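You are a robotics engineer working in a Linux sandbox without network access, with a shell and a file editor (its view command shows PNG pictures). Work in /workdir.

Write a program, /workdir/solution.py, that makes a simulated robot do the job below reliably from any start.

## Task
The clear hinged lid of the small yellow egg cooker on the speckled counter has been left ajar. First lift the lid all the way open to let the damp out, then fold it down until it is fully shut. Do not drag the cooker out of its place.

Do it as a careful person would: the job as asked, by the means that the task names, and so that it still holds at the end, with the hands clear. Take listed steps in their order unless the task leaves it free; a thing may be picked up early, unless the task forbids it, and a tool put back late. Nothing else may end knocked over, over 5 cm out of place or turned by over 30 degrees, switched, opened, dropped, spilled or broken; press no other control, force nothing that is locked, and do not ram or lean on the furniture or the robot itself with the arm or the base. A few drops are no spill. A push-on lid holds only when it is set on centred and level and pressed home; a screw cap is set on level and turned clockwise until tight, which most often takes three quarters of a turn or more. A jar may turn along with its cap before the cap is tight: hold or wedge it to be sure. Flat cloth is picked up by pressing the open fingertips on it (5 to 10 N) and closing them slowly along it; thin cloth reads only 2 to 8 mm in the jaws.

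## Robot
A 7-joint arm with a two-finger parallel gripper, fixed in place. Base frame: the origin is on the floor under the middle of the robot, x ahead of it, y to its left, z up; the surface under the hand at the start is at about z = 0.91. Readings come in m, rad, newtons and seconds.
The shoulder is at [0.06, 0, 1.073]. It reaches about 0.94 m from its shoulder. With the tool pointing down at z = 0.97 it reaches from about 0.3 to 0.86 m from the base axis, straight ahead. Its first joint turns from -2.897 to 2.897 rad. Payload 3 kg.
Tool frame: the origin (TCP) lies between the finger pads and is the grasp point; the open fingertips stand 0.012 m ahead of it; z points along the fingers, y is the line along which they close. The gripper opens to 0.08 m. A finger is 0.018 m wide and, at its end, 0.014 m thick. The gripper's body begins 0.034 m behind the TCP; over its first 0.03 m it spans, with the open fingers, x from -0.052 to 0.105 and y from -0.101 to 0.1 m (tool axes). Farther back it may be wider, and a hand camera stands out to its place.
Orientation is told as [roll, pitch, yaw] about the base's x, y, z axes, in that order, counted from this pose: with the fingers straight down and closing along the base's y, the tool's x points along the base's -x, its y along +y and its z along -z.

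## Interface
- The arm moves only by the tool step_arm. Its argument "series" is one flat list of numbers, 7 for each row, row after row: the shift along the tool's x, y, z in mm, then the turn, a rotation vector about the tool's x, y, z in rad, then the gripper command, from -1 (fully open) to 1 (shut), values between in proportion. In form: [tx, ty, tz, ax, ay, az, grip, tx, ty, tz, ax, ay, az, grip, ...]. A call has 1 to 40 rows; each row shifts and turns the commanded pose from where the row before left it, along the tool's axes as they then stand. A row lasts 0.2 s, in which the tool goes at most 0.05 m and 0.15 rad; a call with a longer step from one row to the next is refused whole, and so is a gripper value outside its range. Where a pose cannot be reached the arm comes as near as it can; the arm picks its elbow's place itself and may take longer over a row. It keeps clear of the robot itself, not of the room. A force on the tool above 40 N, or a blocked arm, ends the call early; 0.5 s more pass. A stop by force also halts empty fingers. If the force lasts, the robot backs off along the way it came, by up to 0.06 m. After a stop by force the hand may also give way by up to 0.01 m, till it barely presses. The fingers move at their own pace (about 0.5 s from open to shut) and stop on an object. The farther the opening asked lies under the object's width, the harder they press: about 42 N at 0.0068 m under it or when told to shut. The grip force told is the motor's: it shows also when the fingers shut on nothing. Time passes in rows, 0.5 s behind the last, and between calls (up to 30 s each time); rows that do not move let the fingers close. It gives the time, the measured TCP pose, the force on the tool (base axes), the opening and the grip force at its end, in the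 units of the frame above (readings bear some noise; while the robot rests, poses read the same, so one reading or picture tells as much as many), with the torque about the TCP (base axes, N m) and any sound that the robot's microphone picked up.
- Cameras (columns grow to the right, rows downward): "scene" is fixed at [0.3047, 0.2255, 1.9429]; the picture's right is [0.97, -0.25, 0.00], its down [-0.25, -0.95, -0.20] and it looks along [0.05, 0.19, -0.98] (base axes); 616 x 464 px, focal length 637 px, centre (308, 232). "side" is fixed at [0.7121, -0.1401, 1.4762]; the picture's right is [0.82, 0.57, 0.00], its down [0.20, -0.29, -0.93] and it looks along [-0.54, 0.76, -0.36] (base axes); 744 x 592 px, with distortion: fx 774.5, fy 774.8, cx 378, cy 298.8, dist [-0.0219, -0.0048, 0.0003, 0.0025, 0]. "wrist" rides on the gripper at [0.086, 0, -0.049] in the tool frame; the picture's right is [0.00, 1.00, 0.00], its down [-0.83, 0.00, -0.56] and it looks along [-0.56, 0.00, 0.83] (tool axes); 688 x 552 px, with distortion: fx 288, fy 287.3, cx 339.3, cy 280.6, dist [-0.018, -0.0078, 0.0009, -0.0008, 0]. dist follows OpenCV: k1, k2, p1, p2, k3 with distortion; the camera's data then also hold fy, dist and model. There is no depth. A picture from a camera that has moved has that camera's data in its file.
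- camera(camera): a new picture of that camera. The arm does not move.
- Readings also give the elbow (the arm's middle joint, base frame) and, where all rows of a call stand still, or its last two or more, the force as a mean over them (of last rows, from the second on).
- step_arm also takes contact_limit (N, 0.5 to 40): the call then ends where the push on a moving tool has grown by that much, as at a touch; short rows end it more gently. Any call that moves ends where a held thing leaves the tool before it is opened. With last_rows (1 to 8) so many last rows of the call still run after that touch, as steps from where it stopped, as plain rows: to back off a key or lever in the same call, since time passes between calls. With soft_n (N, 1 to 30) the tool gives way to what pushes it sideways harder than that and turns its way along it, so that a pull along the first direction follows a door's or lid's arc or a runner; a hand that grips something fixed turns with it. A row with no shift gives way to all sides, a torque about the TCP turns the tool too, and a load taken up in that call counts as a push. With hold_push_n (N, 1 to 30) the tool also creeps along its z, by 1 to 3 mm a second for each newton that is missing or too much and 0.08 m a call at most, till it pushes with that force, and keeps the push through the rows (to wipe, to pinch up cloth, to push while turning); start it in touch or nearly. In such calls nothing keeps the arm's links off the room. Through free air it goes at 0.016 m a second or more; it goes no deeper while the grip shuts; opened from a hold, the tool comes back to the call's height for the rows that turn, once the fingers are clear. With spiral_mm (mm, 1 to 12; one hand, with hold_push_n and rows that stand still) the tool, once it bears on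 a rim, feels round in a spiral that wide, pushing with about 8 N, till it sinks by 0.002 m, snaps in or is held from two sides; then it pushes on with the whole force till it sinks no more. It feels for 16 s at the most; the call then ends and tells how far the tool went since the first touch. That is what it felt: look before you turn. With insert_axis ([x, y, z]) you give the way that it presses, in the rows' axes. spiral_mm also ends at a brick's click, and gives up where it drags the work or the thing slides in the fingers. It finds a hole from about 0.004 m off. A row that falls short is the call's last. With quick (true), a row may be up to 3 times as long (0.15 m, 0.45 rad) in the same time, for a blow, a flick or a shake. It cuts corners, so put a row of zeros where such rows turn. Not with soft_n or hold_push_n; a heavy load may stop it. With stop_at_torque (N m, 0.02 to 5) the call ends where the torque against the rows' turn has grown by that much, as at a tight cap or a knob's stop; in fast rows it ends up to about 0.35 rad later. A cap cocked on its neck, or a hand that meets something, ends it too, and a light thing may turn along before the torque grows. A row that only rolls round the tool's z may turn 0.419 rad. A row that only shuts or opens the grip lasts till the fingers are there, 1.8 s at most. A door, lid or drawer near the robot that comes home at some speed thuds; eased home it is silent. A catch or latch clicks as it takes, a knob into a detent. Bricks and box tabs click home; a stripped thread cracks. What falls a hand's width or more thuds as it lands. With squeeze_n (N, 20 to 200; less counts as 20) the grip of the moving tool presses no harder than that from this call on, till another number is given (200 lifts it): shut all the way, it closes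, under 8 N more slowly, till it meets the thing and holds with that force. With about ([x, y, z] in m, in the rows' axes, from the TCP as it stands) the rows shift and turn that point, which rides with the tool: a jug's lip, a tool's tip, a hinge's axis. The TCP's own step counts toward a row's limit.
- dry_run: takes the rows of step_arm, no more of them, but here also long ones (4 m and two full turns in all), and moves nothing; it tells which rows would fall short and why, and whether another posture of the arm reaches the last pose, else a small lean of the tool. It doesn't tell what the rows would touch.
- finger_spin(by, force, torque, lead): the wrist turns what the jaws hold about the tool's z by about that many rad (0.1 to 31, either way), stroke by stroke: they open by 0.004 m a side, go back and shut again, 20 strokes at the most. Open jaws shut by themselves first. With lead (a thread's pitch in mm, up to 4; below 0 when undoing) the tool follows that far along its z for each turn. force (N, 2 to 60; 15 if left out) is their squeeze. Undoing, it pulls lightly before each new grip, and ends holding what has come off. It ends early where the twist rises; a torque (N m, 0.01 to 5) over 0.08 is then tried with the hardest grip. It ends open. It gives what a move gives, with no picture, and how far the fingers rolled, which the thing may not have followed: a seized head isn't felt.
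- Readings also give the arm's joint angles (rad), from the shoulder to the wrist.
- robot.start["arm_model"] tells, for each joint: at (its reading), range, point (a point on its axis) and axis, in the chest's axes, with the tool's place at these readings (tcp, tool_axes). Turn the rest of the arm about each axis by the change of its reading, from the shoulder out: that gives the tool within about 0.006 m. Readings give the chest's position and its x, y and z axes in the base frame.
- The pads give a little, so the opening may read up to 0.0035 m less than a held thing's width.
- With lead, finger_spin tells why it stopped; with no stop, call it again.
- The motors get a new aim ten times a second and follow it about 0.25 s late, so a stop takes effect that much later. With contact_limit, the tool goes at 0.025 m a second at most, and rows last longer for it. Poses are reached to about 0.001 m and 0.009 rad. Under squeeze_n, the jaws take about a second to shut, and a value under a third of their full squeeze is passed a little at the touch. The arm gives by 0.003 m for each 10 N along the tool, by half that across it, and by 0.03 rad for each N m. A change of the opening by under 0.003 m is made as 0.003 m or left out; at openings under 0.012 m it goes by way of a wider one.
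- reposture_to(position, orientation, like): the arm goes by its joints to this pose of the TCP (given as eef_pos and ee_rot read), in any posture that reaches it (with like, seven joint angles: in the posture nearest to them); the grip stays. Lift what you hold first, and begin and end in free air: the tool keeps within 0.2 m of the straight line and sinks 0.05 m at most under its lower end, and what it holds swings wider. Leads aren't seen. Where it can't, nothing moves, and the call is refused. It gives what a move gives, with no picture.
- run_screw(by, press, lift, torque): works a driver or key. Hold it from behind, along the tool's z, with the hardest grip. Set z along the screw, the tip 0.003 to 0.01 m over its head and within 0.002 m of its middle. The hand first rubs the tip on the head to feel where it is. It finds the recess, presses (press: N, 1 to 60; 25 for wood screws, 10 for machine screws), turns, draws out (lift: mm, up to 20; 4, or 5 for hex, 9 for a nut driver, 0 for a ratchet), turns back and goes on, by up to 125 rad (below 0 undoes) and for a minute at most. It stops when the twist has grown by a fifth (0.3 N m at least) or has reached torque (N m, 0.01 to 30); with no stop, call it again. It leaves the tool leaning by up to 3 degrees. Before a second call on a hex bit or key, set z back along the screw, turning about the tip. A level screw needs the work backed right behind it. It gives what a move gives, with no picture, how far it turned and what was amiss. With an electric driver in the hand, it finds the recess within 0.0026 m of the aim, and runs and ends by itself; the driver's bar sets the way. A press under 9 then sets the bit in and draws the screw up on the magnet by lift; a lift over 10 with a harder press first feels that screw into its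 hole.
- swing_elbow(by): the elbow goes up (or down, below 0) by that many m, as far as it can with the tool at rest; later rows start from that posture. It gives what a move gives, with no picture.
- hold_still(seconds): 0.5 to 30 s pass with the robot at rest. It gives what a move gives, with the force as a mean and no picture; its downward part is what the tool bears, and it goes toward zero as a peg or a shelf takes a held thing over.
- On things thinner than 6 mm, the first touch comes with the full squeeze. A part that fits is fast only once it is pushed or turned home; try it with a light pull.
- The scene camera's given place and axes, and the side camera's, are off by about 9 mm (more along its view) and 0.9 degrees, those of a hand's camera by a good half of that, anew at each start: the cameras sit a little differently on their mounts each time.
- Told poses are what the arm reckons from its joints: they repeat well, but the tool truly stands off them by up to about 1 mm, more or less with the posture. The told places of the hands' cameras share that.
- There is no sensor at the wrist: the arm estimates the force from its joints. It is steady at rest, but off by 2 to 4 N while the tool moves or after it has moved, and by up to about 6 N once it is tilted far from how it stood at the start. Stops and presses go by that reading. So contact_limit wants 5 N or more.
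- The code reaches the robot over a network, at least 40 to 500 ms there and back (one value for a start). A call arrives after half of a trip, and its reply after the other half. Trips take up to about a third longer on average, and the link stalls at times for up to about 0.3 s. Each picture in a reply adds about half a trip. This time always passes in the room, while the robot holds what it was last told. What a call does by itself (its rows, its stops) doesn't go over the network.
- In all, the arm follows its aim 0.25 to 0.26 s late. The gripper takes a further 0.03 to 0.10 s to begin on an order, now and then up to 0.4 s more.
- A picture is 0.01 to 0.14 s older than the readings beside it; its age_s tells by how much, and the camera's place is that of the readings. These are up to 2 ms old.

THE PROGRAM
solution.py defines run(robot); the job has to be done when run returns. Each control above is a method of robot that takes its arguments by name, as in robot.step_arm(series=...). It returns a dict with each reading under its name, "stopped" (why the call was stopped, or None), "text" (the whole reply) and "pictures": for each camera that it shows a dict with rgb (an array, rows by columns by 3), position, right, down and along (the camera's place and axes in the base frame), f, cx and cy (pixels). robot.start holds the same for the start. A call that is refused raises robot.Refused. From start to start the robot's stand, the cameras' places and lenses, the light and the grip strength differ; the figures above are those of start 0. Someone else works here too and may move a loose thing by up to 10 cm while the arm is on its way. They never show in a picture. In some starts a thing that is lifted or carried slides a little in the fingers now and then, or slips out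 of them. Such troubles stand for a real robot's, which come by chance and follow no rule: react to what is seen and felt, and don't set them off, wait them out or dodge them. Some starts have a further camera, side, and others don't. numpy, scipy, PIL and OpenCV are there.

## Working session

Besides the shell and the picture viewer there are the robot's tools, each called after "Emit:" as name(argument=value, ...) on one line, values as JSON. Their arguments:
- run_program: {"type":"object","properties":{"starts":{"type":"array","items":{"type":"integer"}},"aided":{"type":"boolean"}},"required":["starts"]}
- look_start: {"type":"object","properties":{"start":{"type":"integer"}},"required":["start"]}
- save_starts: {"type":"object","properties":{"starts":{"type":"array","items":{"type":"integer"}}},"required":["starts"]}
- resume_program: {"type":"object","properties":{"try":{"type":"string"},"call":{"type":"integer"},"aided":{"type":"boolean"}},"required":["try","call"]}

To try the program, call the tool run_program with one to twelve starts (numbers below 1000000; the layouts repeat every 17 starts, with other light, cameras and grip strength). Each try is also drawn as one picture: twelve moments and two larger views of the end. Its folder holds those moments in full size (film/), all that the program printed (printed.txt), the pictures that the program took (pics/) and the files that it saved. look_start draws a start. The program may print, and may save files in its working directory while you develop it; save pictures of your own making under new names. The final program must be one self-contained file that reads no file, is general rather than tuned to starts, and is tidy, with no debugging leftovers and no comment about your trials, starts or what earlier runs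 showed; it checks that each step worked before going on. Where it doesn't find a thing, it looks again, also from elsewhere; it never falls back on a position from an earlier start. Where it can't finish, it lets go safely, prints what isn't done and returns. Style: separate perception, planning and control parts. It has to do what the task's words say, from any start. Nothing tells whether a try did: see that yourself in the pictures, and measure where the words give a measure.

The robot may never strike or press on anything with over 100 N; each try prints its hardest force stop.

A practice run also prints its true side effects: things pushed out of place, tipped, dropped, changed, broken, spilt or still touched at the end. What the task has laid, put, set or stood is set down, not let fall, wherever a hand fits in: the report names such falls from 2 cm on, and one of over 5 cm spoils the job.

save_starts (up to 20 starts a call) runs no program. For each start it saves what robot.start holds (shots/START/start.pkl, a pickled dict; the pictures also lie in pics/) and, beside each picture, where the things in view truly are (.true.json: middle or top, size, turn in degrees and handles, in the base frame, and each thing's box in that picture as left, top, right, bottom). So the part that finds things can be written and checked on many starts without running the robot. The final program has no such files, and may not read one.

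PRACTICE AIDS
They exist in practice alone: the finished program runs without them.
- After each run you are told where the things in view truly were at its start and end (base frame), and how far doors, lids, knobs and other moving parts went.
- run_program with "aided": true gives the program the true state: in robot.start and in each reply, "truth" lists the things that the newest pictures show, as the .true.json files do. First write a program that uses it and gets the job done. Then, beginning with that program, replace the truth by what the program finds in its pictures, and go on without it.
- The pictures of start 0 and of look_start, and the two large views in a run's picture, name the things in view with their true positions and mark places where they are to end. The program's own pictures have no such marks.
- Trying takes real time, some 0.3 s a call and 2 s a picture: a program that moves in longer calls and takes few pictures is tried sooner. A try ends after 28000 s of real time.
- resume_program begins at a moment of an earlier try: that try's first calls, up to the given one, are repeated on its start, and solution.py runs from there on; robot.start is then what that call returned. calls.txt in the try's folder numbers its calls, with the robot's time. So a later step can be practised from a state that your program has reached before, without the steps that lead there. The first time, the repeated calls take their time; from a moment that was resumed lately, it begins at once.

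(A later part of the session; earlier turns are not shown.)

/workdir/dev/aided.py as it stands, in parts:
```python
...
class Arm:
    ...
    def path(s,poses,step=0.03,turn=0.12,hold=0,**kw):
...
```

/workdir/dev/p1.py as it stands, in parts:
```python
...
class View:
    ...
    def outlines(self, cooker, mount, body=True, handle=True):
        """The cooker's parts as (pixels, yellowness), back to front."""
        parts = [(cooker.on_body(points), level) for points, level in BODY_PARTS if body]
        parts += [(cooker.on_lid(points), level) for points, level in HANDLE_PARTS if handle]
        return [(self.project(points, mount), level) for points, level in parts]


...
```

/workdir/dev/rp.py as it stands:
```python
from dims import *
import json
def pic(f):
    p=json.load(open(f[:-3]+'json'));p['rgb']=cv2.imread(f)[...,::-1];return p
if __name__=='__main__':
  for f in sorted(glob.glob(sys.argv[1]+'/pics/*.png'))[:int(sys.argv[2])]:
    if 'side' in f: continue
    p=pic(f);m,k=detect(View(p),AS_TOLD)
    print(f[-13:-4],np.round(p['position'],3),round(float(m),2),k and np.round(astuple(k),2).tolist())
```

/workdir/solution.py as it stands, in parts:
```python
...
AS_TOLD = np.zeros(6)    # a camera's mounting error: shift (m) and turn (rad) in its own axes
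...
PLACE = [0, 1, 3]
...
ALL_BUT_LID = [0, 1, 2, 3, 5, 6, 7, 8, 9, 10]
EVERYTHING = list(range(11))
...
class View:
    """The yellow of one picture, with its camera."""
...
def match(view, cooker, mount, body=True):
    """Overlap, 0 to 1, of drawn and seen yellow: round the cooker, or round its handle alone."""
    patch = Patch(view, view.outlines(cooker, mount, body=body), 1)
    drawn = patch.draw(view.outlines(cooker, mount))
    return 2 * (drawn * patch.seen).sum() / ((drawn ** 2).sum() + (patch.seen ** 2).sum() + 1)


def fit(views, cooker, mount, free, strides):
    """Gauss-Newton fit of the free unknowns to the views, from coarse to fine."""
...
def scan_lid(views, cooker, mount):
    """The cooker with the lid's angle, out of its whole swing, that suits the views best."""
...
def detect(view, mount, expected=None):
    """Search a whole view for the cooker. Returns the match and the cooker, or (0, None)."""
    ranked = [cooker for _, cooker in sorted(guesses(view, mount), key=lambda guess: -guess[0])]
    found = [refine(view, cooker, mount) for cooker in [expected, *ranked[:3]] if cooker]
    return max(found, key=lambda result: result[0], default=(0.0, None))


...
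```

Emit:
run_program(starts=[201,202,203,204,205,206,207,208,209,210,211,212])

```text
start 201: the program ran to its end; ended at 110 s after 51 calls; force stops 0; side effects: none; picture: runs/016_start201/film.png
truly, at the start (base frame, m): egg cooker lid middle [0.713, -0.03, 1.066], turned to 30.0 degrees (shut 0.0, open 105.0); jar sealer door middle [0.589, -0.285, 1.066], turned to 0.0 degrees (shut 0.0, open 110.0)
truly, at the end (base frame, m): egg cooker lid middle [0.676, -0.032, 1.026], turned to -0.0 degrees (shut 0.0, open 105.0); egg cooker start button middle [0.585, -0.058, 0.948], slid to -0.0 (shut 0.0, open 0.003); jar sealer door middle [0.589, -0.285, 1.066], turned to 0.0 degrees (shut 0.0, open 110.0); batter jug middle [0.447, 0.123, 0.975], turned 150.0 degrees; egg middle [0.455, -0.06, 0.931], turned -180.0 degrees; egg middle [0.455, -0.12, 0.931], turned -180.0 degrees; egg cooker middle [0.673, -0.032, 0.945], turned -90.0 degrees; jar sealer middle [0.68, -0.28, 1.035], turned -90.0 degrees; waffle iron lid middle [0.625, 0.25, 1.001], turned to -0.0 degrees (shut 0.0, open 100.0); waffle iron switch middle [0.498, 0.225, 0.931], slid to -0.0 (shut 0.0, open 0.012); waffle iron middle [0.629, 0.25, 0.951], turned -90.0 degrees; jar sealer seal button middle [0.593, -0.335, 0.947], slid to -0.0 (shut 0.0, open 0.003)
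truly, parts that move: egg cooker lid turns from 0 (shut) to 105 (open) degrees: 30 at the start, -0 to 105 on the way, -0 at the end; jar sealer door turns from 0 (shut) to 110 (open) degrees: 0 at the start, 0 to 0 on the way, 0 at the end; egg cooker start button slides from 0 (shut) to 3 (open) mm: -0 at the start, -0 to -0 on the way, -0 at the end; waffle iron lid turns from 0 (shut) to 100 (open) degrees: -0 at the start, -0 to -0 on the way, -0 at the end; waffle iron switch slides from 0 (shut) to 12 (open) mm: -0 at the start, -0 to -0 on the way, -0 at the end; jar sealer seal button slides from 0 (shut) to 3 (open) mm: -0 at the start, -0 to -0 on the way, -0 at the end; appliance counter middle drawer slides from 0 (shut) to 421 (open) mm: 0 at the start, 0 to 0 on the way, 0 at the end
Done: lift the lid all the way open (lid seen at 105.6 degrees, cooker 2 mm from where it was first measured).
Done: fold the lid fully shut (lid seen at 0.1 degrees, cooker 3 mm from where it was first measured).

start 202: the program ran to its end; ended at 113 s after 51 calls; force stops 0; side effects: none; picture: runs/016_start202/film.png
truly, at the start (base frame, m): egg cooker lid middle [0.713, 0.02, 1.066], turned to 30.0 degrees (shut 0.0, open 105.0); batter jug middle [0.447, 0.173, 0.975], turned 150.0 degrees
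truly, at the end (base frame, m): egg cooker lid middle [0.674, 0.02, 1.026], turned to -0.0 degrees (shut 0.0, open 105.0); egg cooker start button middle [0.584, -0.007, 0.948], slid to -0.0 (shut 0.0, open 0.003); jar sealer door middle [0.589, -0.235, 1.066], turned to 0.0 degrees (shut 0.0, open 110.0); batter jug middle [0.447, 0.173, 0.975], turned 150.0 degrees; egg middle [0.455, -0.01, 0.931], turned -180.0 degrees; egg middle [0.455, -0.07, 0.931], turned -180.0 degrees; egg cooker middle [0.671, 0.02, 0.945], turned -90.0 degrees; jar sealer middle [0.68, -0.23, 1.035], turned -90.0 degrees; waffle iron lid middle [0.625, 0.3, 1.001], turned to -0.0 degrees (shut 0.0, open 100.0); waffle iron switch middle [0.498, 0.275, 0.931], slid to -0.0 (shut 0.0, open 0.012); waffle iron middle [0.629, 0.3, 0.951], turned -90.0 degrees; jar sealer seal button middle [0.593, -0.285, 0.947], slid to -0.0 (shut 0.0, open 0.003)
truly, parts that move: egg cooker lid turns from 0 (shut) to 105 (open) degrees: 30 at the start, -0 to 105 on the way, -0 at the end; egg cooker start button slides from 0 (shut) to 3 (open) mm: -0 at the start, -0 to -0 on the way, -0 at the end; jar sealer door turns from 0 (shut) to 110 (open) degrees: 0 at the start, 0 to 0 on the way, 0 at the end; waffle iron lid turns from 0 (shut) to 100 (open) degrees: -0 at the start, -0 to -0 on the way, -0 at the end; waffle iron switch slides from 0 (shut) to 12 (open) mm: -0 at the start, -0 to -0 on the way, -0 at the end; jar sealer seal button slides from 0 (shut) to 3 (open) mm: -0 at the start, -0 to -0 on the way, -0 at the end; appliance counter middle drawer slides from 0 (shut) to 421 (open) mm: 0 at the start, 0 to 0 on the way, 0 at the end
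Done: lift the lid all the way open (lid seen at 105.6 degrees, cooker 1 mm from where it was first measured).
Done: fold the lid fully shut (lid seen at 0.1 degrees, cooker 2 mm from where it was first measured).

start 203: the program ran to its end; ended at 113 s after 52 calls; force stops 0; side effects: none; picture: runs/016_start203/film.png
truly, at the start (base frame, m): egg cooker lid middle [0.713, -0.03, 1.066], turned to 30.0 degrees (shut 0.0, open 105.0); batter jug middle [0.447, 0.123, 0.975], turned 150.0 degrees; egg middle [0.455, -0.06, 0.931], turned -180.0 degrees; egg cooker start button middle [0.586, -0.057, 0.948], slid to -0.0 (shut 0.0, open 0.003); jar sealer door middle [0.589, -0.285, 1.066], turned to 0.0 degrees (shut 0.0, open 110.0); egg middle [0.455, -0.12, 0.931], turned -180.0 degrees
truly, at the end (base frame, m): egg cooker lid middle [0.676, -0.03, 1.026], turned to -0.0 degrees (shut 0.0, open 105.0); egg cooker start button middle [0.585, -0.057, 0.948], slid to -0.0 (shut 0.0, open 0.003); jar sealer door middle [0.589, -0.285, 1.066], turned to 0.0 degrees (shut 0.0, open 110.0); batter jug middle [0.447, 0.123, 0.975], turned 150.0 degrees; egg middle [0.455, -0.06, 0.931], turned -180.0 degrees; egg middle [0.455, -0.12, 0.931], turned -180.0 degrees; egg cooker middle [0.672, -0.03, 0.945], turned -90.0 degrees; jar sealer middle [0.68, -0.28, 1.035], turned -90.0 degrees; waffle iron lid middle [0.624, 0.25, 1.001], turned to -0.0 degrees (shut 0.0, open 100.0); waffle iron switch middle [0.497, 0.225, 0.931], slid to -0.0 (shut 0.0, open 0.012); waffle iron middle [0.628, 0.25, 0.951], turned -90.0 degrees; jar sealer seal button middle [0.594, -0.335, 0.947], slid to -0.0 (shut 0.0, open 0.003)
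truly, parts that move: egg cooker lid turns from 0 (shut) to 105 (open) degrees: 30 at the start, -0 to 105 on the way, -0 at the end; egg cooker start button slides from 0 (shut) to 3 (open) mm: -0 at the start, -0 to -0 on the way, -0 at the end; jar sealer door turns from 0 (shut) to 110 (open) degrees: 0 at the start, 0 to 0 on the way, 0 at the end; waffle iron lid turns from 0 (shut) to 100 (open) degrees: -0 at the start, -0 to -0 on the way, -0 at the end; waffle iron switch slides from 0 (shut) to 12 (open) mm: -0 at the start, -0 to -0 on the way, -0 at the end; jar sealer seal button slides from 0 (shut) to 3 (open) mm: -0 at the start, -0 to -0 on the way, -0 at the end; appliance counter middle drawer slides from 0 (shut) to 421 (open) mm: 0 at the start, 0 to 0 on the way, 0 at the end
Done: lift the lid all the way open (lid seen at 105.3 degrees, cooker 0 mm from where it was first measured).
Done: fold the lid fully shut (lid seen at 0.1 degrees, cooker 1 mm from where it was first measured).

start 204: the program ran to its end; ended at 112 s after 52 calls; force stops 0; side effects: none; picture: runs/016_start204/film.png
truly, at the start (base frame, m): egg cooker lid middle [0.455, 0.483, 1.066], turned to 30.0 degrees (shut 0.0, open 105.0); jar sealer door middle [0.547, 0.215, 1.066], turned to 0.0 degrees (shut 0.0, open 110.0)
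truly, at the end (base frame, m): egg cooker lid middle [0.427, 0.456, 1.026], turned to -0.0 degrees (shut 0.0, open 105.0); egg cooker start button middle [0.383, 0.372, 0.948], slid to -0.0 (shut 0.0, open 0.003); jar sealer door middle [0.547, 0.215, 1.066], turned to 0.0 degrees (shut 0.0, open 110.0); egg middle [0.293, 0.279, 0.931], turned -135.0 degrees; batter jug middle [0.158, 0.403, 0.975], turned -165.0 degrees; egg middle [0.336, 0.237, 0.931], turned -135.0 degrees; egg cooker middle [0.424, 0.454, 0.945], turned -44.0 degrees; jar sealer middle [0.608, 0.283, 1.035], turned -45.0 degrees; waffle iron lid middle [0.194, 0.618, 1.001], turned to -0.0 degrees (shut 0.0, open 100.0); waffle iron switch middle [0.122, 0.511, 0.931], slid to -0.0 (shut 0.0, open 0.012); waffle iron middle [0.197, 0.621, 0.951], turned -45.0 degrees; jar sealer seal button middle [0.586, 0.183, 0.947], slid to -0.0 (shut 0.0, open 0.003)
truly, parts that move: egg cooker lid turns from 0 (shut) to 105 (open) degrees: 30 at the start, -0 to 105 on the way, -0 at the end; jar sealer door turns from 0 (shut) to 110 (open) degrees: 0 at the start, 0 to 0 on the way, 0 at the end; egg cooker start button slides from 0 (shut) to 3 (open) mm: -0 at the start, -0 to -0 on the way, -0 at the end; waffle iron lid turns from 0 (shut) to 100 (open) degrees: -0 at the start, -0 to -0 on the way, -0 at the end; waffle iron switch slides from 0 (shut) to 12 (open) mm: -0 at the start, -0 to -0 on the way, -0 at the end; jar sealer seal button slides from 0 (shut) to 3 (open) mm: -0 at the start, -0 to -0 on the way, -0 at the end; appliance counter middle drawer slides from 0 (shut) to 421 (open) mm: 0 at the start, 0 to 0 on the way, 0 at the end
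Done: lift the lid all the way open (lid seen at 106.0 degrees, cooker 2 mm from where it was first measured).
Done: fold the lid fully shut (lid seen at 0.0 degrees, cooker 3 mm from where it was first measured).

start 205: the program ran to its end; ended at 114 s after 52 calls; force stops 0; side effects: none; picture: runs/016_start205/film.png
truly, at the start (base frame, m): egg cooker lid middle [0.763, 0.07, 1.066], turned to 30.0 degrees (shut 0.0, open 105.0); jar sealer door middle [0.639, -0.185, 1.066], turned to 0.0 degrees (shut 0.0, open 110.0); egg middle [0.505, 0.04, 0.931], turned -180.0 degrees; egg middle [0.505, -0.02, 0.931], turned -180.0 degrees
truly, at the end (base frame, m): egg cooker lid middle [0.724, 0.071, 1.026], turned to -0.0 degrees (shut 0.0, open 105.0); egg cooker start button middle [0.635, 0.041, 0.948], slid to -0.0 (shut 0.0, open 0.003); jar sealer door middle [0.639, -0.185, 1.066], turned to 0.0 degrees (shut 0.0, open 110.0); egg middle [0.505, 0.04, 0.931], turned -180.0 degrees; batter jug middle [0.497, 0.223, 0.975], turned 150.0 degrees; egg middle [0.505, -0.02, 0.931], turned -180.0 degrees; egg cooker middle [0.721, 0.071, 0.945], turned -88.0 degrees; jar sealer middle [0.73, -0.18, 1.035], turned -90.0 degrees; waffle iron lid middle [0.674, 0.35, 1.001], turned to -0.0 degrees (shut 0.0, open 100.0); waffle iron switch middle [0.547, 0.325, 0.931], slid to -0.0 (shut 0.0, open 0.012); waffle iron middle [0.678, 0.35, 0.951], turned -90.0 degrees; jar sealer seal button middle [0.644, -0.235, 0.947], slid to -0.0 (shut 0.0, open 0.003)
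truly, parts that move: egg cooker lid turns from 0 (shut) to 105 (open) degrees: 30 at the start, -0 to 105 on the way, -0 at the end; jar sealer door turns from 0 (shut) to 110 (open) degrees: 0 at the start, 0 to 0 on the way, 0 at the end; egg cooker start button slides from 0 (shut) to 3 (open) mm: -0 at the start, -0 to -0 on the way, -0 at the end; waffle iron lid turns from 0 (shut) to 100 (open) degrees: -0 at the start, -0 to -0 on the way, -0 at the end; waffle iron switch slides from 0 (shut) to 12 (open) mm: -0 at the start, -0 to -0 on the way, -0 at the end; jar sealer seal button slides from 0 (shut) to 3 (open) mm: -0 at the start, -0 to -0 on the way, -0 at the end; appliance counter middle drawer slides from 0 (shut) to 421 (open) mm: 0 at the start, 0 to 0 on the way, 0 at the end
Done: lift the lid all the way open (lid seen at 105.6 degrees, cooker 1 mm from where it was first measured).
Done: fold the lid fully shut (lid seen at 0.1 degrees, cooker 4 mm from where it was first measured).

start 206: the program ran to its end; ended at 117 s after 52 calls; force stops 0; side effects: none; picture: runs/016_start206/film.png
truly, at the start (base frame, m): egg cooker lid middle [0.713, 0.02, 1.066], turned to 30.0 degrees (shut 0.0, open 105.0); jar sealer door middle [0.589, -0.235, 1.066], turned to 0.0 degrees (shut 0.0, open 110.0); jar sealer middle [0.68, -0.23, 1.035], turned -90.0 degrees
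truly, at the end (base frame, m): egg cooker lid middle [0.675, 0.018, 1.026], turned to -0.0 degrees (shut 0.0, open 105.0); egg cooker start button middle [0.583, -0.007, 0.948], slid to -0.0 (shut 0.0, open 0.003); jar sealer door middle [0.589, -0.235, 1.066], turned to 0.0 degrees (shut 0.0, open 110.0); batter jug middle [0.447, 0.173, 0.975], turned 150.0 degrees; egg middle [0.455, -0.01, 0.931], turned -180.0 degrees; egg middle [0.455, -0.07, 0.931], turned -180.0 degrees; egg cooker middle [0.671, 0.018, 0.945], turned -91.0 degrees; waffle iron lid middle [0.624, 0.3, 1.001], turned to -0.0 degrees (shut 0.0, open 100.0); jar sealer middle [0.68, -0.23, 1.035], turned -90.0 degrees; waffle iron switch middle [0.497, 0.275, 0.931], slid to -0.0 (shut 0.0, open 0.012); waffle iron middle [0.628, 0.3, 0.951], turned -90.0 degrees; jar sealer seal button middle [0.594, -0.285, 0.947], slid to -0.0 (shut 0.0, open 0.003)
truly, parts that move: egg cooker lid turns from 0 (shut) to 105 (open) degrees: 30 at the start, 0 to 105 on the way, -0 at the end; jar sealer door turns from 0 (shut) to 110 (open) degrees: 0 at the start, 0 to 0 on the way, 0 at the end; egg cooker start button slides from 0 (shut) to 3 (open) mm: -0 at the start, -0 to -0 on the way, -0 at the end; waffle iron lid turns from 0 (shut) to 100 (open) degrees: -0 at the start, -0 to -0 on the way, -0 at the end; waffle iron switch slides from 0 (shut) to 12 (open) mm: -0 at the start, -0 to -0 on the way, -0 at the end; jar sealer seal button slides from 0 (shut) to 3 (open) mm: -0 at the start, -0 to -0 on the way, -0 at the end; appliance counter middle drawer slides from 0 (shut) to 421 (open) mm: 0 at the start, 0 to 0 on the way, 0 at the end
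Done: lift the lid all the way open (lid seen at 106.6 degrees, cooker 1 mm from where it was first measured).
Done: fold the lid fully shut (lid seen at -0.0 degrees, cooker 5 mm from where it was first measured).

start 207: the program ran to its end; ended at 110 s after 51 calls; force stops 0; side effects: none; picture: runs/016_start207/film.png
truly, at the start (base frame, m): egg cooker lid middle [0.713, -0.03, 1.066], turned to 30.0 degrees (shut 0.0, open 105.0); jar sealer door middle [0.589, -0.285, 1.066], turned to 0.0 degrees (shut 0.0, open 110.0)
truly, at the end (base frame, m): egg cooker lid middle [0.675, -0.03, 1.026], turned to -0.0 degrees (shut 0.0, open 105.0); egg cooker start button middle [0.584, -0.057, 0.948], slid to -0.0 (shut 0.0, open 0.003); jar sealer door middle [0.589, -0.285, 1.066], turned to 0.0 degrees (shut 0.0, open 110.0); batter jug middle [0.447, 0.123, 0.975], turned 150.0 degrees; egg middle [0.455, -0.06, 0.931], turned -180.0 degrees; egg middle [0.455, -0.12, 0.931], turned -180.0 degrees; egg cooker middle [0.671, -0.03, 0.945], turned -90.0 degrees; jar sealer middle [0.68, -0.28, 1.035], turned -90.0 degrees; waffle iron lid middle [0.624, 0.25, 1.001], turned to -0.0 degrees (shut 0.0, open 100.0); waffle iron switch middle [0.497, 0.225, 0.931], slid to -0.0 (shut 0.0, open 0.012); waffle iron middle [0.628, 0.25, 0.951], turned -90.0 degrees; jar sealer seal button middle [0.594, -0.335, 0.947], slid to -0.0 (shut 0.0, open 0.003)
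truly, parts that move: egg cooker lid turns from 0 (shut) to 105 (open) degrees: 30 at the start, -0 to 105 on the way, -0 at the end; jar sealer door turns from 0 (shut) to 110 (open) degrees: 0 at the start, 0 to 0 on the way, 0 at the end; egg cooker start button slides from 0 (shut) to 3 (open) mm: -0 at the start, -0 to -0 on the way, -0 at the end; waffle iron lid turns from 0 (shut) to 100 (open) degrees: -0 at the start, -0 to -0 on the way, -0 at the end; waffle iron switch slides from 0 (shut) to 12 (open) mm: -0 at the start, -0 to -0 on the way, -0 at the end; jar sealer seal button slides from 0 (shut) to 3 (open) mm: -0 at the start, -0 to -0 on the way, -0 at the end; appliance counter middle drawer slides from 0 (shut) to 421 (open) mm: 0 at the start, 0 to 0 on the way, 0 at the end
Done: lift the lid all the way open (lid seen at 105.7 degrees, cooker 1 mm from where it was first measured).
Done: fold the lid fully shut (lid seen at -0.0 degrees, cooker 2 mm from where it was first measured).

start 208: the program ran to its end; ended at 108 s after 51 calls; force stops 0; side effects: none; picture: runs/016_start208/film.png
truly, at the start (base frame, m): egg cooker lid middle [0.455, 0.483, 1.066], turned to 30.0 degrees (shut 0.0, open 105.0); jar sealer door middle [0.547, 0.215, 1.066], turned to 0.0 degrees (shut 0.0, open 110.0); egg middle [0.336, 0.237, 0.931], turned -135.0 degrees
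truly, at the end (base frame, m): egg cooker lid middle [0.427, 0.457, 1.026], turned to -0.0 degrees (shut 0.0, open 105.0); egg cooker start button middle [0.384, 0.373, 0.948], slid to -0.0 (shut 0.0, open 0.003); jar sealer door middle [0.547, 0.215, 1.066], turned to 0.0 degrees (shut 0.0, open 110.0); egg middle [0.293, 0.279, 0.931], turned -135.0 degrees; batter jug middle [0.158, 0.403, 0.975], turned -165.0 degrees; egg middle [0.336, 0.237, 0.931], turned -135.0 degrees; egg cooker middle [0.424, 0.454, 0.945], turned -44.0 degrees; jar sealer middle [0.608, 0.283, 1.035], turned -45.0 degrees; waffle iron lid middle [0.194, 0.618, 1.001], turned to -0.0 degrees (shut 0.0, open 100.0); waffle iron switch middle [0.122, 0.511, 0.931], slid to -0.0 (shut 0.0, open 0.012); waffle iron middle [0.197, 0.621, 0.951], turned -45.0 degrees; jar sealer seal button middle [0.586, 0.183, 0.947], slid to -0.0 (shut 0.0, open 0.003)
truly, parts that move: egg cooker lid turns from 0 (shut) to 105 (open) degrees: 30 at the start, -0 to 105 on the way, -0 at the end; jar sealer door turns from 0 (shut) to 110 (open) degrees: 0 at the start, 0 to 0 on the way, 0 at the end; egg cooker start button slides from 0 (shut) to 3 (open) mm: -0 at the start, -0 to -0 on the way, -0 at the end; waffle iron lid turns from 0 (shut) to 100 (open) degrees: -0 at the start, -0 to -0 on the way, -0 at the end; waffle iron switch slides from 0 (shut) to 12 (open) mm: -0 at the start, -0 to -0 on the way, -0 at the end; jar sealer seal button slides from 0 (shut) to 3 (open) mm: -0 at the start, -0 to -0 on the way, -0 at the end; appliance counter middle drawer slides from 0 (shut) to 421 (open) mm: 0 at the start, 0 to 0 on the way, 0 at the end
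Done: lift the lid all the way open (lid seen at 105.5 degrees, cooker 1 mm from where it was first measured).
Done: fold the lid fully shut (lid seen at 0.1 degrees, cooker 3 mm from where it was first measured).

start 209: the program ran to its end; ended at 126 s after 52 calls; force stops 0; side effects: none; picture: runs/016_start209/film.png
truly, at the start (base frame, m): egg cooker lid middle [0.763, 0.07, 1.066], turned to 30.0 degrees (shut 0.0, open 105.0)
truly, at the end (base frame, m): egg cooker lid middle [0.724, 0.071, 1.026], turned to -0.0 degrees (shut 0.0, open 105.0); egg cooker start button middle [0.634, 0.041, 0.948], slid to -0.0 (shut 0.0, open 0.003); jar sealer door middle [0.639, -0.185, 1.066], turned to 0.0 degrees (shut 0.0, open 110.0); egg middle [0.505, 0.04, 0.931], turned -180.0 degrees; batter jug middle [0.497, 0.223, 0.975], turned 150.0 degrees; egg middle [0.505, -0.02, 0.931], turned -180.0 degrees; egg cooker middle [0.72, 0.071, 0.945], turned -88.0 degrees; jar sealer middle [0.73, -0.18, 1.035], turned -90.0 degrees; waffle iron lid middle [0.675, 0.35, 1.001], turned to -0.0 degrees (shut 0.0, open 100.0); waffle iron switch middle [0.548, 0.325, 0.931], slid to -0.0 (shut 0.0, open 0.012); waffle iron middle [0.679, 0.35, 0.951], turned -90.0 degrees; jar sealer seal button middle [0.643, -0.235, 0.947], slid to -0.0 (shut 0.0, open 0.003); mug middle [0.845, 0.066, 1.564], turned -90.0 degrees
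truly, parts that move: egg cooker lid turns from 0 (shut) to 105 (open) degrees: 30 at the start, -0 to 105 on the way, -0 at the end; egg cooker start button slides from 0 (shut) to 3 (open) mm: -0 at the start, -0 to -0 on the way, -0 at the end; jar sealer door turns from 0 (shut) to 110 (open) degrees: 0 at the start, 0 to 0 on the way, 0 at the end; waffle iron lid turns from 0 (shut) to 100 (open) degrees: -0 at the start, -0 to -0 on the way, -0 at the end; waffle iron switch slides from 0 (shut) to 12 (open) mm: -0 at the start, -0 to -0 on the way, -0 at the end; jar sealer seal button slides from 0 (shut) to 3 (open) mm: -0 at the start, -0 to -0 on the way, -0 at the end; appliance counter middle drawer slides from 0 (shut) to 421 (open) mm: 0 at the start, 0 to 0 on the way, 0 at the end
Done: lift the lid all the way open (lid seen at 105.7 degrees, cooker 1 mm from where it was first measured).
Done: fold the lid fully shut (lid seen at 0.1 degrees, cooker 4 mm from where it was first measured).

start 210: the program ran to its end; ended at 105 s after 50 calls; force stops 0; side effects: none; picture: runs/016_start210/film.png
truly, at the start (base frame, m): egg cooker lid middle [0.713, 0.02, 1.066], turned to 30.0 degrees (shut 0.0, open 105.0)
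truly, at the end (base frame, m): egg cooker lid middle [0.677, 0.02, 1.026], turned to -0.0 degrees (shut 0.0, open 105.0); egg cooker start button middle [0.586, -0.008, 0.948], slid to -0.0 (shut 0.0, open 0.003); jar sealer door middle [0.589, -0.235, 1.066], turned to 0.0 degrees (shut 0.0, open 110.0); egg middle [0.455, -0.01, 0.931], turned -180.0 degrees; batter jug middle [0.447, 0.173, 0.975], turned 150.0 degrees; egg middle [0.455, -0.07, 0.931], turned -180.0 degrees; egg cooker middle [0.673, 0.02, 0.945], turned -90.0 degrees; jar sealer middle [0.68, -0.23, 1.035], turned -90.0 degrees; waffle iron lid middle [0.624, 0.3, 1.001], turned to -0.0 degrees (shut 0.0, open 100.0); waffle iron switch middle [0.497, 0.275, 0.931], slid to -0.0 (shut 0.0, open 0.012); waffle iron middle [0.628, 0.3, 0.951], turned -90.0 degrees; jar sealer seal button middle [0.594, -0.285, 0.947], slid to -0.0 (shut 0.0, open 0.003)
truly, parts that move: egg cooker lid turns from 0 (shut) to 105 (open) degrees: 30 at the start, -0 to 105 on the way, -0 at the end; egg cooker start button slides from 0 (shut) to 3 (open) mm: -0 at the start, -0 to -0 on the way, -0 at the end; jar sealer door turns from 0 (shut) to 110 (open) degrees: 0 at the start, 0 to 0 on the way, 0 at the end; waffle iron lid turns from 0 (shut) to 100 (open) degrees: -0 at the start, -0 to -0 on the way, -0 at the end; waffle iron switch slides from 0 (shut) to 12 (open) mm: -0 at the start, -0 to -0 on the way, -0 at the end; jar sealer seal button slides from 0 (shut) to 3 (open) mm: -0 at the start, -0 to -0 on the way, -0 at the end; appliance counter middle drawer slides from 0 (shut) to 421 (open) mm: 0 at the start, 0 to 0 on the way, 0 at the end
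Done: lift the lid all the way open (lid seen at 105.4 degrees, cooker 1 mm from where it was first measured).
Done: fold the lid fully shut (lid seen at 0.1 degrees, cooker 2 mm from where it was first measured).

start 211: the program ran to its end; ended at 108 s after 50 calls; force stops 0; side effects: none; picture: runs/016_start211/film.png
truly, at the start (base frame, m): egg cooker lid middle [0.713, -0.03, 1.066], turned to 30.0 degrees (shut 0.0, open 105.0); jar sealer door middle [0.589, -0.285, 1.066], turned to 0.0 degrees (shut 0.0, open 110.0); egg cooker start button middle [0.586, -0.057, 0.948], slid to -0.0 (shut 0.0, open 0.003); egg middle [0.455, -0.06, 0.931], turned -180.0 degrees; egg middle [0.455, -0.12, 0.931], turned -180.0 degrees
truly, at the end (base frame, m): egg cooker lid middle [0.675, -0.03, 1.026], turned to -0.0 degrees (shut 0.0, open 105.0); egg cooker start button middle [0.584, -0.057, 0.948], slid to -0.0 (shut 0.0, open 0.003); jar sealer door middle [0.589, -0.285, 1.066], turned to 0.0 degrees (shut 0.0, open 110.0); batter jug middle [0.447, 0.123, 0.975], turned 150.0 degrees; egg middle [0.455, -0.06, 0.931], turned -180.0 degrees; egg middle [0.455, -0.12, 0.931], turned -180.0 degrees; egg cooker middle [0.671, -0.03, 0.945], turned -90.0 degrees; jar sealer middle [0.68, -0.28, 1.035], turned -90.0 degrees; waffle iron lid middle [0.625, 0.25, 1.001], turned to -0.0 degrees (shut 0.0, open 100.0); waffle iron switch middle [0.498, 0.225, 0.931], slid to -0.0 (shut 0.0, open 0.012); waffle iron middle [0.629, 0.25, 0.951], turned -90.0 degrees; jar sealer seal button middle [0.593, -0.335, 0.947], slid to -0.0 (shut 0.0, open 0.003)
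truly, parts that move: egg cooker lid turns from 0 (shut) to 105 (open) degrees: 30 at the start, -0 to 105 on the way, -0 at the end; jar sealer door turns from 0 (shut) to 110 (open) degrees: 0 at the start, 0 to 0 on the way, 0 at the end; egg cooker start button slides from 0 (shut) to 3 (open) mm: -0 at the start, -0 to -0 on the way, -0 at the end; waffle iron lid turns from 0 (shut) to 100 (open) degrees: -0 at the start, -0 to -0 on the way, -0 at the end; waffle iron switch slides from 0 (shut) to 12 (open) mm: -0 at the start, -0 to -0 on the way, -0 at the end; jar sealer seal button slides from 0 (shut) to 3 (open) mm: -0 at the start, -0 to -0 on the way, -0 at the end
Done: lift the lid all the way open (lid seen at 105.3 degrees, cooker 1 mm from where it was first measured).
Done: fold the lid fully shut (lid seen at 0.2 degrees, cooker 2 mm from where it was first measured).

start 212: the program ran to its end; ended at 253 s after 116 calls; force stops 0; side effects: none; picture: runs/016_start212/film.png
truly, at the start (base frame, m): egg cooker lid middle [0.455, 0.483, 1.066], turned to 30.0 degrees (shut 0.0, open 105.0); batter jug middle [0.158, 0.403, 0.975], turned -165.0 degrees; waffle iron lid middle [0.194, 0.618, 1.001], turned to -0.0 degrees (shut 0.0, open 100.0); waffle iron switch middle [0.122, 0.511, 0.931], slid to -0.0 (shut 0.0, open 0.012)
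truly, at the end (base frame, m): egg cooker lid middle [0.425, 0.455, 1.026], turned to -0.0 degrees (shut 0.0, open 105.0); egg cooker start button middle [0.382, 0.371, 0.948], slid to -0.0 (shut 0.0, open 0.003); jar sealer door middle [0.547, 0.215, 1.066], turned to 0.0 degrees (shut 0.0, open 110.0); egg middle [0.293, 0.279, 0.931], turned -135.0 degrees; batter jug middle [0.158, 0.403, 0.975], turned -165.0 degrees; egg middle [0.336, 0.237, 0.931], turned -135.0 degrees; egg cooker middle [0.423, 0.452, 0.945], turned -44.0 degrees; jar sealer middle [0.608, 0.283, 1.035], turned -45.0 degrees; waffle iron lid middle [0.194, 0.618, 1.001], turned to -0.0 degrees (shut 0.0, open 100.0); waffle iron switch middle [0.122, 0.511, 0.931], slid to -0.0 (shut 0.0, open 0.012); waffle iron middle [0.197, 0.621, 0.951], turned -45.0 degrees; jar sealer seal button middle [0.586, 0.183, 0.947], slid to -0.0 (shut 0.0, open 0.003)
truly, parts that move: egg cooker lid turns from 0 (shut) to 105 (open) degrees: 30 at the start, -0 to 105 on the way, -0 at the end; waffle iron lid turns from 0 (shut) to 100 (open) degrees: -0 at the start, -0 to -0 on the way, -0 at the end; waffle iron switch slides from 0 (shut) to 12 (open) mm: -0 at the start, -0 to -0 on the way, -0 at the end; egg cooker start button slides from 0 (shut) to 3 (open) mm: -0 at the start, -0 to -0 on the way, -0 at the end; jar sealer door turns from 0 (shut) to 110 (open) degrees: 0 at the start, 0 to 0 on the way, 0 at the end; jar sealer seal button slides from 0 (shut) to 3 (open) mm: -0 at the start, -0 to -0 on the way, -0 at the end; appliance counter middle drawer slides from 0 (shut) to 421 (open) mm: 0 at the start, 0 to 0 on the way, 0 at the end
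Trouble: the pictures disagree on where the cooker stands.
Trouble: the pictures disagree on where the cooker stands.
Trouble: the pictures disagree on where the cooker stands.
Trouble: the pictures disagree on where the cooker stands.
Trouble: the pictures disagree on where the cooker stands.
Trouble: the pictures disagree on where the cooker stands.
Trouble: the pictures disagree on where the cooker stands.
Done: lift the lid all the way open (lid seen at 105.7 degrees, cooker 2 mm from where it was first measured).
Done: fold the lid fully shut (lid seen at -0.0 degrees, cooker 4 mm from where it was first measured).
```

```bash
cd /workdir && cp solution.py dev/solution_v016.py && cat > dev/rounds.py <<'E'
from rp import *
def groups(d):
    """wrist pictures by measuring round: front, side, side[, close]"""
    fs=sorted(glob.glob(d+'/pics/*wrist.png'));ps=[pic(f) for f in fs]
    side=[abs(p['along'][2]+.695)<.03 for p in ps];G=[]
    st=[i-1 for i in range(1,len(ps)-1) if side[i] and side[i+1] and not side[i-1]]
    for a,b in zip(st,st[1:]+[len(ps)]): G.append([(fs[i],ps[i]) for i in range(a,min(b,a+4))])
    return G
def stats(views,c,m):
    o=''
    for v in views:
        a,_=fit([v],c,m,PLACE,(3,2))
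        o+=f' [{match(v,c,m):.2f} h{match(v,c,m,body=False):.2f} d{1000*np.linalg.norm(a.bar-c.bar):.1f}]'
    return f'lid {c.lid:.1f}'+o
if __name__=='__main__':
  for d in sys.argv[1:]:
    m0=AS_TOLD;print(d)
    for g in groups(d):
        V=[View(p) for f,p in g];s,c=detect(V[0],m0)
        c,m=fit(V[:3],c,m0,ALL_BUT_LID,(10,6));c,m=fit(V[:3],scan_lid(V[:3],c,m),m,EVERYTHING,(6,3,2))
        print(' ',g[0][0][-13:-10],f'{s:.2f}',stats(V[:3],c,m))
        if len(V)>3:
            c,m=fit(V,c,m,EVERYTHING,(6,3,2));print('           ',stats(V,c,m));m0=m
E
python dev/rounds.py runs/016_start212; ls runs/016_start212/pics | grep png | tr '\n' ' '
```

```text
runs/016_start212
  005 0.98 lid 30.6 [0.99 h0.96 d0.0] [0.98 h0.97 d0.1] [0.99 h0.96 d0.2]
            lid 30.4 [0.99 h0.96 d0.3] [0.98 h0.97 d0.2] [0.98 h0.95 d0.5] [0.99 h0.99 d0.1]
  028 0.99 lid 104.9 [0.99 h0.98 d0.1] [0.99 h0.99 d0.3] [0.99 h0.98 d0.2]
            lid 105.9 [0.99 h0.98 d0.2] [0.99 h0.98 d0.8] [0.98 h0.96 d1.0] [0.97 h0.97 d6.0]
  040 0.98 lid 105.1 [0.98 h0.95 d0.2] [0.99 h0.99 d0.4] [0.99 h0.96 d0.7]
            lid 106.0 [0.98 h0.96 d0.4] [0.99 h0.98 d0.9] [0.98 h0.95 d1.1] [0.97 h0.97 d7.8]
  052 0.99 lid 104.9 [0.99 h0.98 d0.1] [0.99 h0.99 d0.2] [0.99 h0.98 d0.2]
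            lid 105.8 [0.99 h0.98 d0.3] [0.98 h0.98 d0.8] [0.98 h0.96 d1.1] [0.97 h0.97 d6.3]
  064 0.99 lid 105.0 [0.99 h0.97 d0.1] [0.99 h0.99 d0.3] [0.98 h0.97 d0.2]
            lid 105.8 [0.99 h0.97 d0.4] [0.98 h0.98 d0.7] [0.98 h0.95 d1.0] [0.96 h0.96 d6.4]
  076 0.99 lid 104.9 [0.99 h0.99 d0.2] [0.99 h0.99 d0.3] [0.99 h0.98 d0.3]
            lid 105.9 [0.99 h0.99 d0.3] [0.98 h0.98 d0.8] [0.98 h0.97 d1.1] [0.97 h0.97 d5.7]
  087 0.99 lid 104.7 [0.99 h0.97 d0.1] [0.99 h0.98 d0.3] [0.99 h0.98 d0.3]
            lid 105.7 [0.99 h0.98 d0.2] [0.99 h0.98 d0.9] [0.98 h0.97 d1.0] [0.96 h0.96 d6.5]
  099 0.99 lid 105.0 [0.99 h0.98 d0.2] [0.99 h0.99 d0.2] [0.98 h0.97 d0.1]
            lid 105.8 [0.99 h0.98 d0.2] [0.99 h0.98 d0.8] [0.98 h0.95 d1.2] [0.97 h0.97 d6.7]
  110 0.99 lid 105.0 [0.99 h0.98 d0.2] [0.99 h0.99 d0.3] [0.99 h0.98 d0.3]
            lid 105.7 [0.99 h0.98 d0.2] [0.99 h0.98 d0.5] [0.98 h0.97 d1.0] [0.97 h0.98 d4.2]
  135 0.98 lid 0.3 [0.98 h1.00 d0.1] [0.99 h0.99 d0.1] [0.99 h0.99 d0.5]
            lid -0.0 [0.98 h0.99 d0.6] [0.99 h0.99 d0.3] [0.99 h0.99 d1.5] [0.98 h0.99 d0.5]
000_scene.png 000_side.png 000_wrist.png 001_scene.png 002_wrist.png 005_wrist.png 007_wrist.png 010_wrist.png 014_wrist.png 028_wrist.png 031_wrist.png 033_wrist.png 038_wrist.png 040_wrist.png 043_wrist.png 045_wrist.png 050_wrist.png 052_wrist.png 055_wrist.png 057_wrist.png 062_wrist.png 064_wrist.png 067_wrist.png 069_wrist.png 073_wrist.png 076_wrist.png 078_wrist.png 081_wrist.png 085_wrist.png 087_wrist.png 089_wrist.png 092_wrist.png 097_wrist.png 099_wrist.png 101_wrist.png 104_wrist.png 108_wrist.png 110_wrist.png 112_wrist.png 115_wrist.png 118_wrist.png 135_wrist.png 137_wrist.png 140_wrist.png 144_wrist.png 
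```

```bash
cd /workdir && cat > /tmp/ov.py <<'E'
import sys;sys.path.insert(0,'/workdir/dev')
from rounds import *
g=groups('runs/016_start212')[2];V=[View(p) for f,p in g];s,c=detect(V[0],AS_TOLD)
c,m=fit(V[:3],c,AS_TOLD,ALL_BUT_LID,(10,6));c,m=fit(V,scan_lid(V[:3],c,m),m,EVERYTHING,(6,3,2));print(c,m)
ims=[]
for (f,p),v in [(g[0],V[0]),(g[3],V[3])]:
    im=cv2.imread(f);y=cv2.cvtColor((v.yellow*255).astype(np.uint8),cv2.COLOR_GRAY2BGR)
    for px,l in v.outlines(c,m): cv2.polylines(y,[cv2.convexHull(px.astype(np.int32))],True,(0,0,255),1)
    ims.append(np.hstack([im,y]))
cv2.imwrite('dev/ov212.png',np.vstack(ims))
E
python /tmp/ov.py; nproc; ls -d runs/016_start20* runs/016_start21[01] runs/015_* runs/008_start10[2467] runs/007* | xargs -P 4 -n 1 sh -c 'python dev/rounds.py $0 > /tmp/r_$(basename $0).txt'; for f in /tmp/r_*.txt; do echo "$(basename $f) $(grep '^        ' $f | sed -E 's/ +lid ([-0-9.]+).*(\[[^]]*\])$/\1\2/' | tr '\n' ' ')"; done
```

```text
Cooker(x=np.float64(0.49223472442405836), y=np.float64(0.5203674652816023), z=np.float64(0.9795844172366602), yaw=np.float64(44.809144882380636), lid=np.float64(105.99494061010917)) [ 0.0047 -0.0054  0.0053  0.0016  0.0036 -0.0024]
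2
r_007_start21.txt 30.1[0.99 h1.00 d0.0] 105.9[0.99 h0.99 d1.4] 0.1[0.99 h1.00 d0.2] 
r_008_start102.txt 29.9[0.99 h0.99 d0.1] 105.4[0.99 h0.99 d1.6] 0.1[0.99 h1.00 d0.2] 
r_008_start104.txt 30.0[0.99 h1.00 d0.0] 105.3[0.99 h0.99 d2.5] 0.1[0.99 h1.00 d0.2] 
r_008_start106.txt 30.1[0.99 h1.00 d0.0] 105.7[0.99 h0.99 d1.5] 0.1[0.99 h1.00 d0.1] 
r_008_start107.txt 30.2[0.99 h0.99 d0.0] 105.6[0.98 h0.98 d4.5] 0.0[0.99 h1.00 d0.1] 
r_015_start110.txt 30.0[0.99 h1.00 d0.0] 105.7[0.99 h0.99 d1.7] 0.1[0.99 h1.00 d0.1] 
r_015_start1717.txt 30.1[0.99 h0.99 d0.0] 105.9[0.98 h0.98 d2.3] 0.1[0.99 h1.00 d0.1] 
r_015_start1772.txt 30.2[0.99 h1.00 d0.0] 105.5[0.99 h0.99 d1.3] -0.0[0.99 h0.99 d0.2] 
r_015_start1806.txt 30.1[0.99 h1.00 d0.1] 105.7[0.99 h0.99 d2.9] 0.1[0.99 h1.00 d0.2] 
r_016_start201.txt 30.0[0.99 h1.00 d0.1] 105.6[0.99 h0.99 d1.2] 0.1[0.99 h1.00 d0.1] 
r_016_start202.txt 30.2[0.99 h1.00 d0.0] 105.6[0.98 h0.98 d2.4] 0.1[0.99 h1.00 d0.2] 
r_016_start203.txt 30.1[0.99 h1.00 d0.0] 105.3[0.99 h0.99 d1.4] 0.1[0.99 h1.00 d0.2] 
r_016_start204.txt 30.3[0.99 h0.98 d0.1] 106.0[0.99 h0.99 d3.0] 0.0[0.99 h1.00 d0.3] 
r_016_start205.txt 30.0[0.99 h0.99 d0.1] 105.6[0.97 h0.99 d1.0] 0.1[0.99 h1.00 d0.2] 
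r_016_start206.txt 30.2[0.99 h0.99 d0.1] 106.6[0.98 h0.98 d3.2] -0.0[0.98 h0.98 d0.3] 
r_016_start207.txt 30.3[0.98 h0.96 d0.1] 105.7[0.99 h0.99 d3.2] -0.0[0.98 h0.98 d0.4] 
r_016_start208.txt 30.5[0.97 h0.95 d0.2] 105.5[0.98 h0.98 d4.4] 0.1[0.97 h0.97 d0.4] 
r_016_start209.txt 30.0[0.99 h1.00 d0.0] 105.7[0.99 h0.99 d1.9] 0.1[0.99 h1.00 d0.2] 
r_016_start210.txt 30.0[0.99 h1.00 d0.1] 105.4[0.99 h0.99 d3.5] 0.1[0.99 h1.00 d0.2] 
r_016_start211.txt 30.4[0.99 h0.99 d0.1] 105.3[0.99 h0.99 d2.1] 0.2[0.98 h1.00 d0.2] 
```

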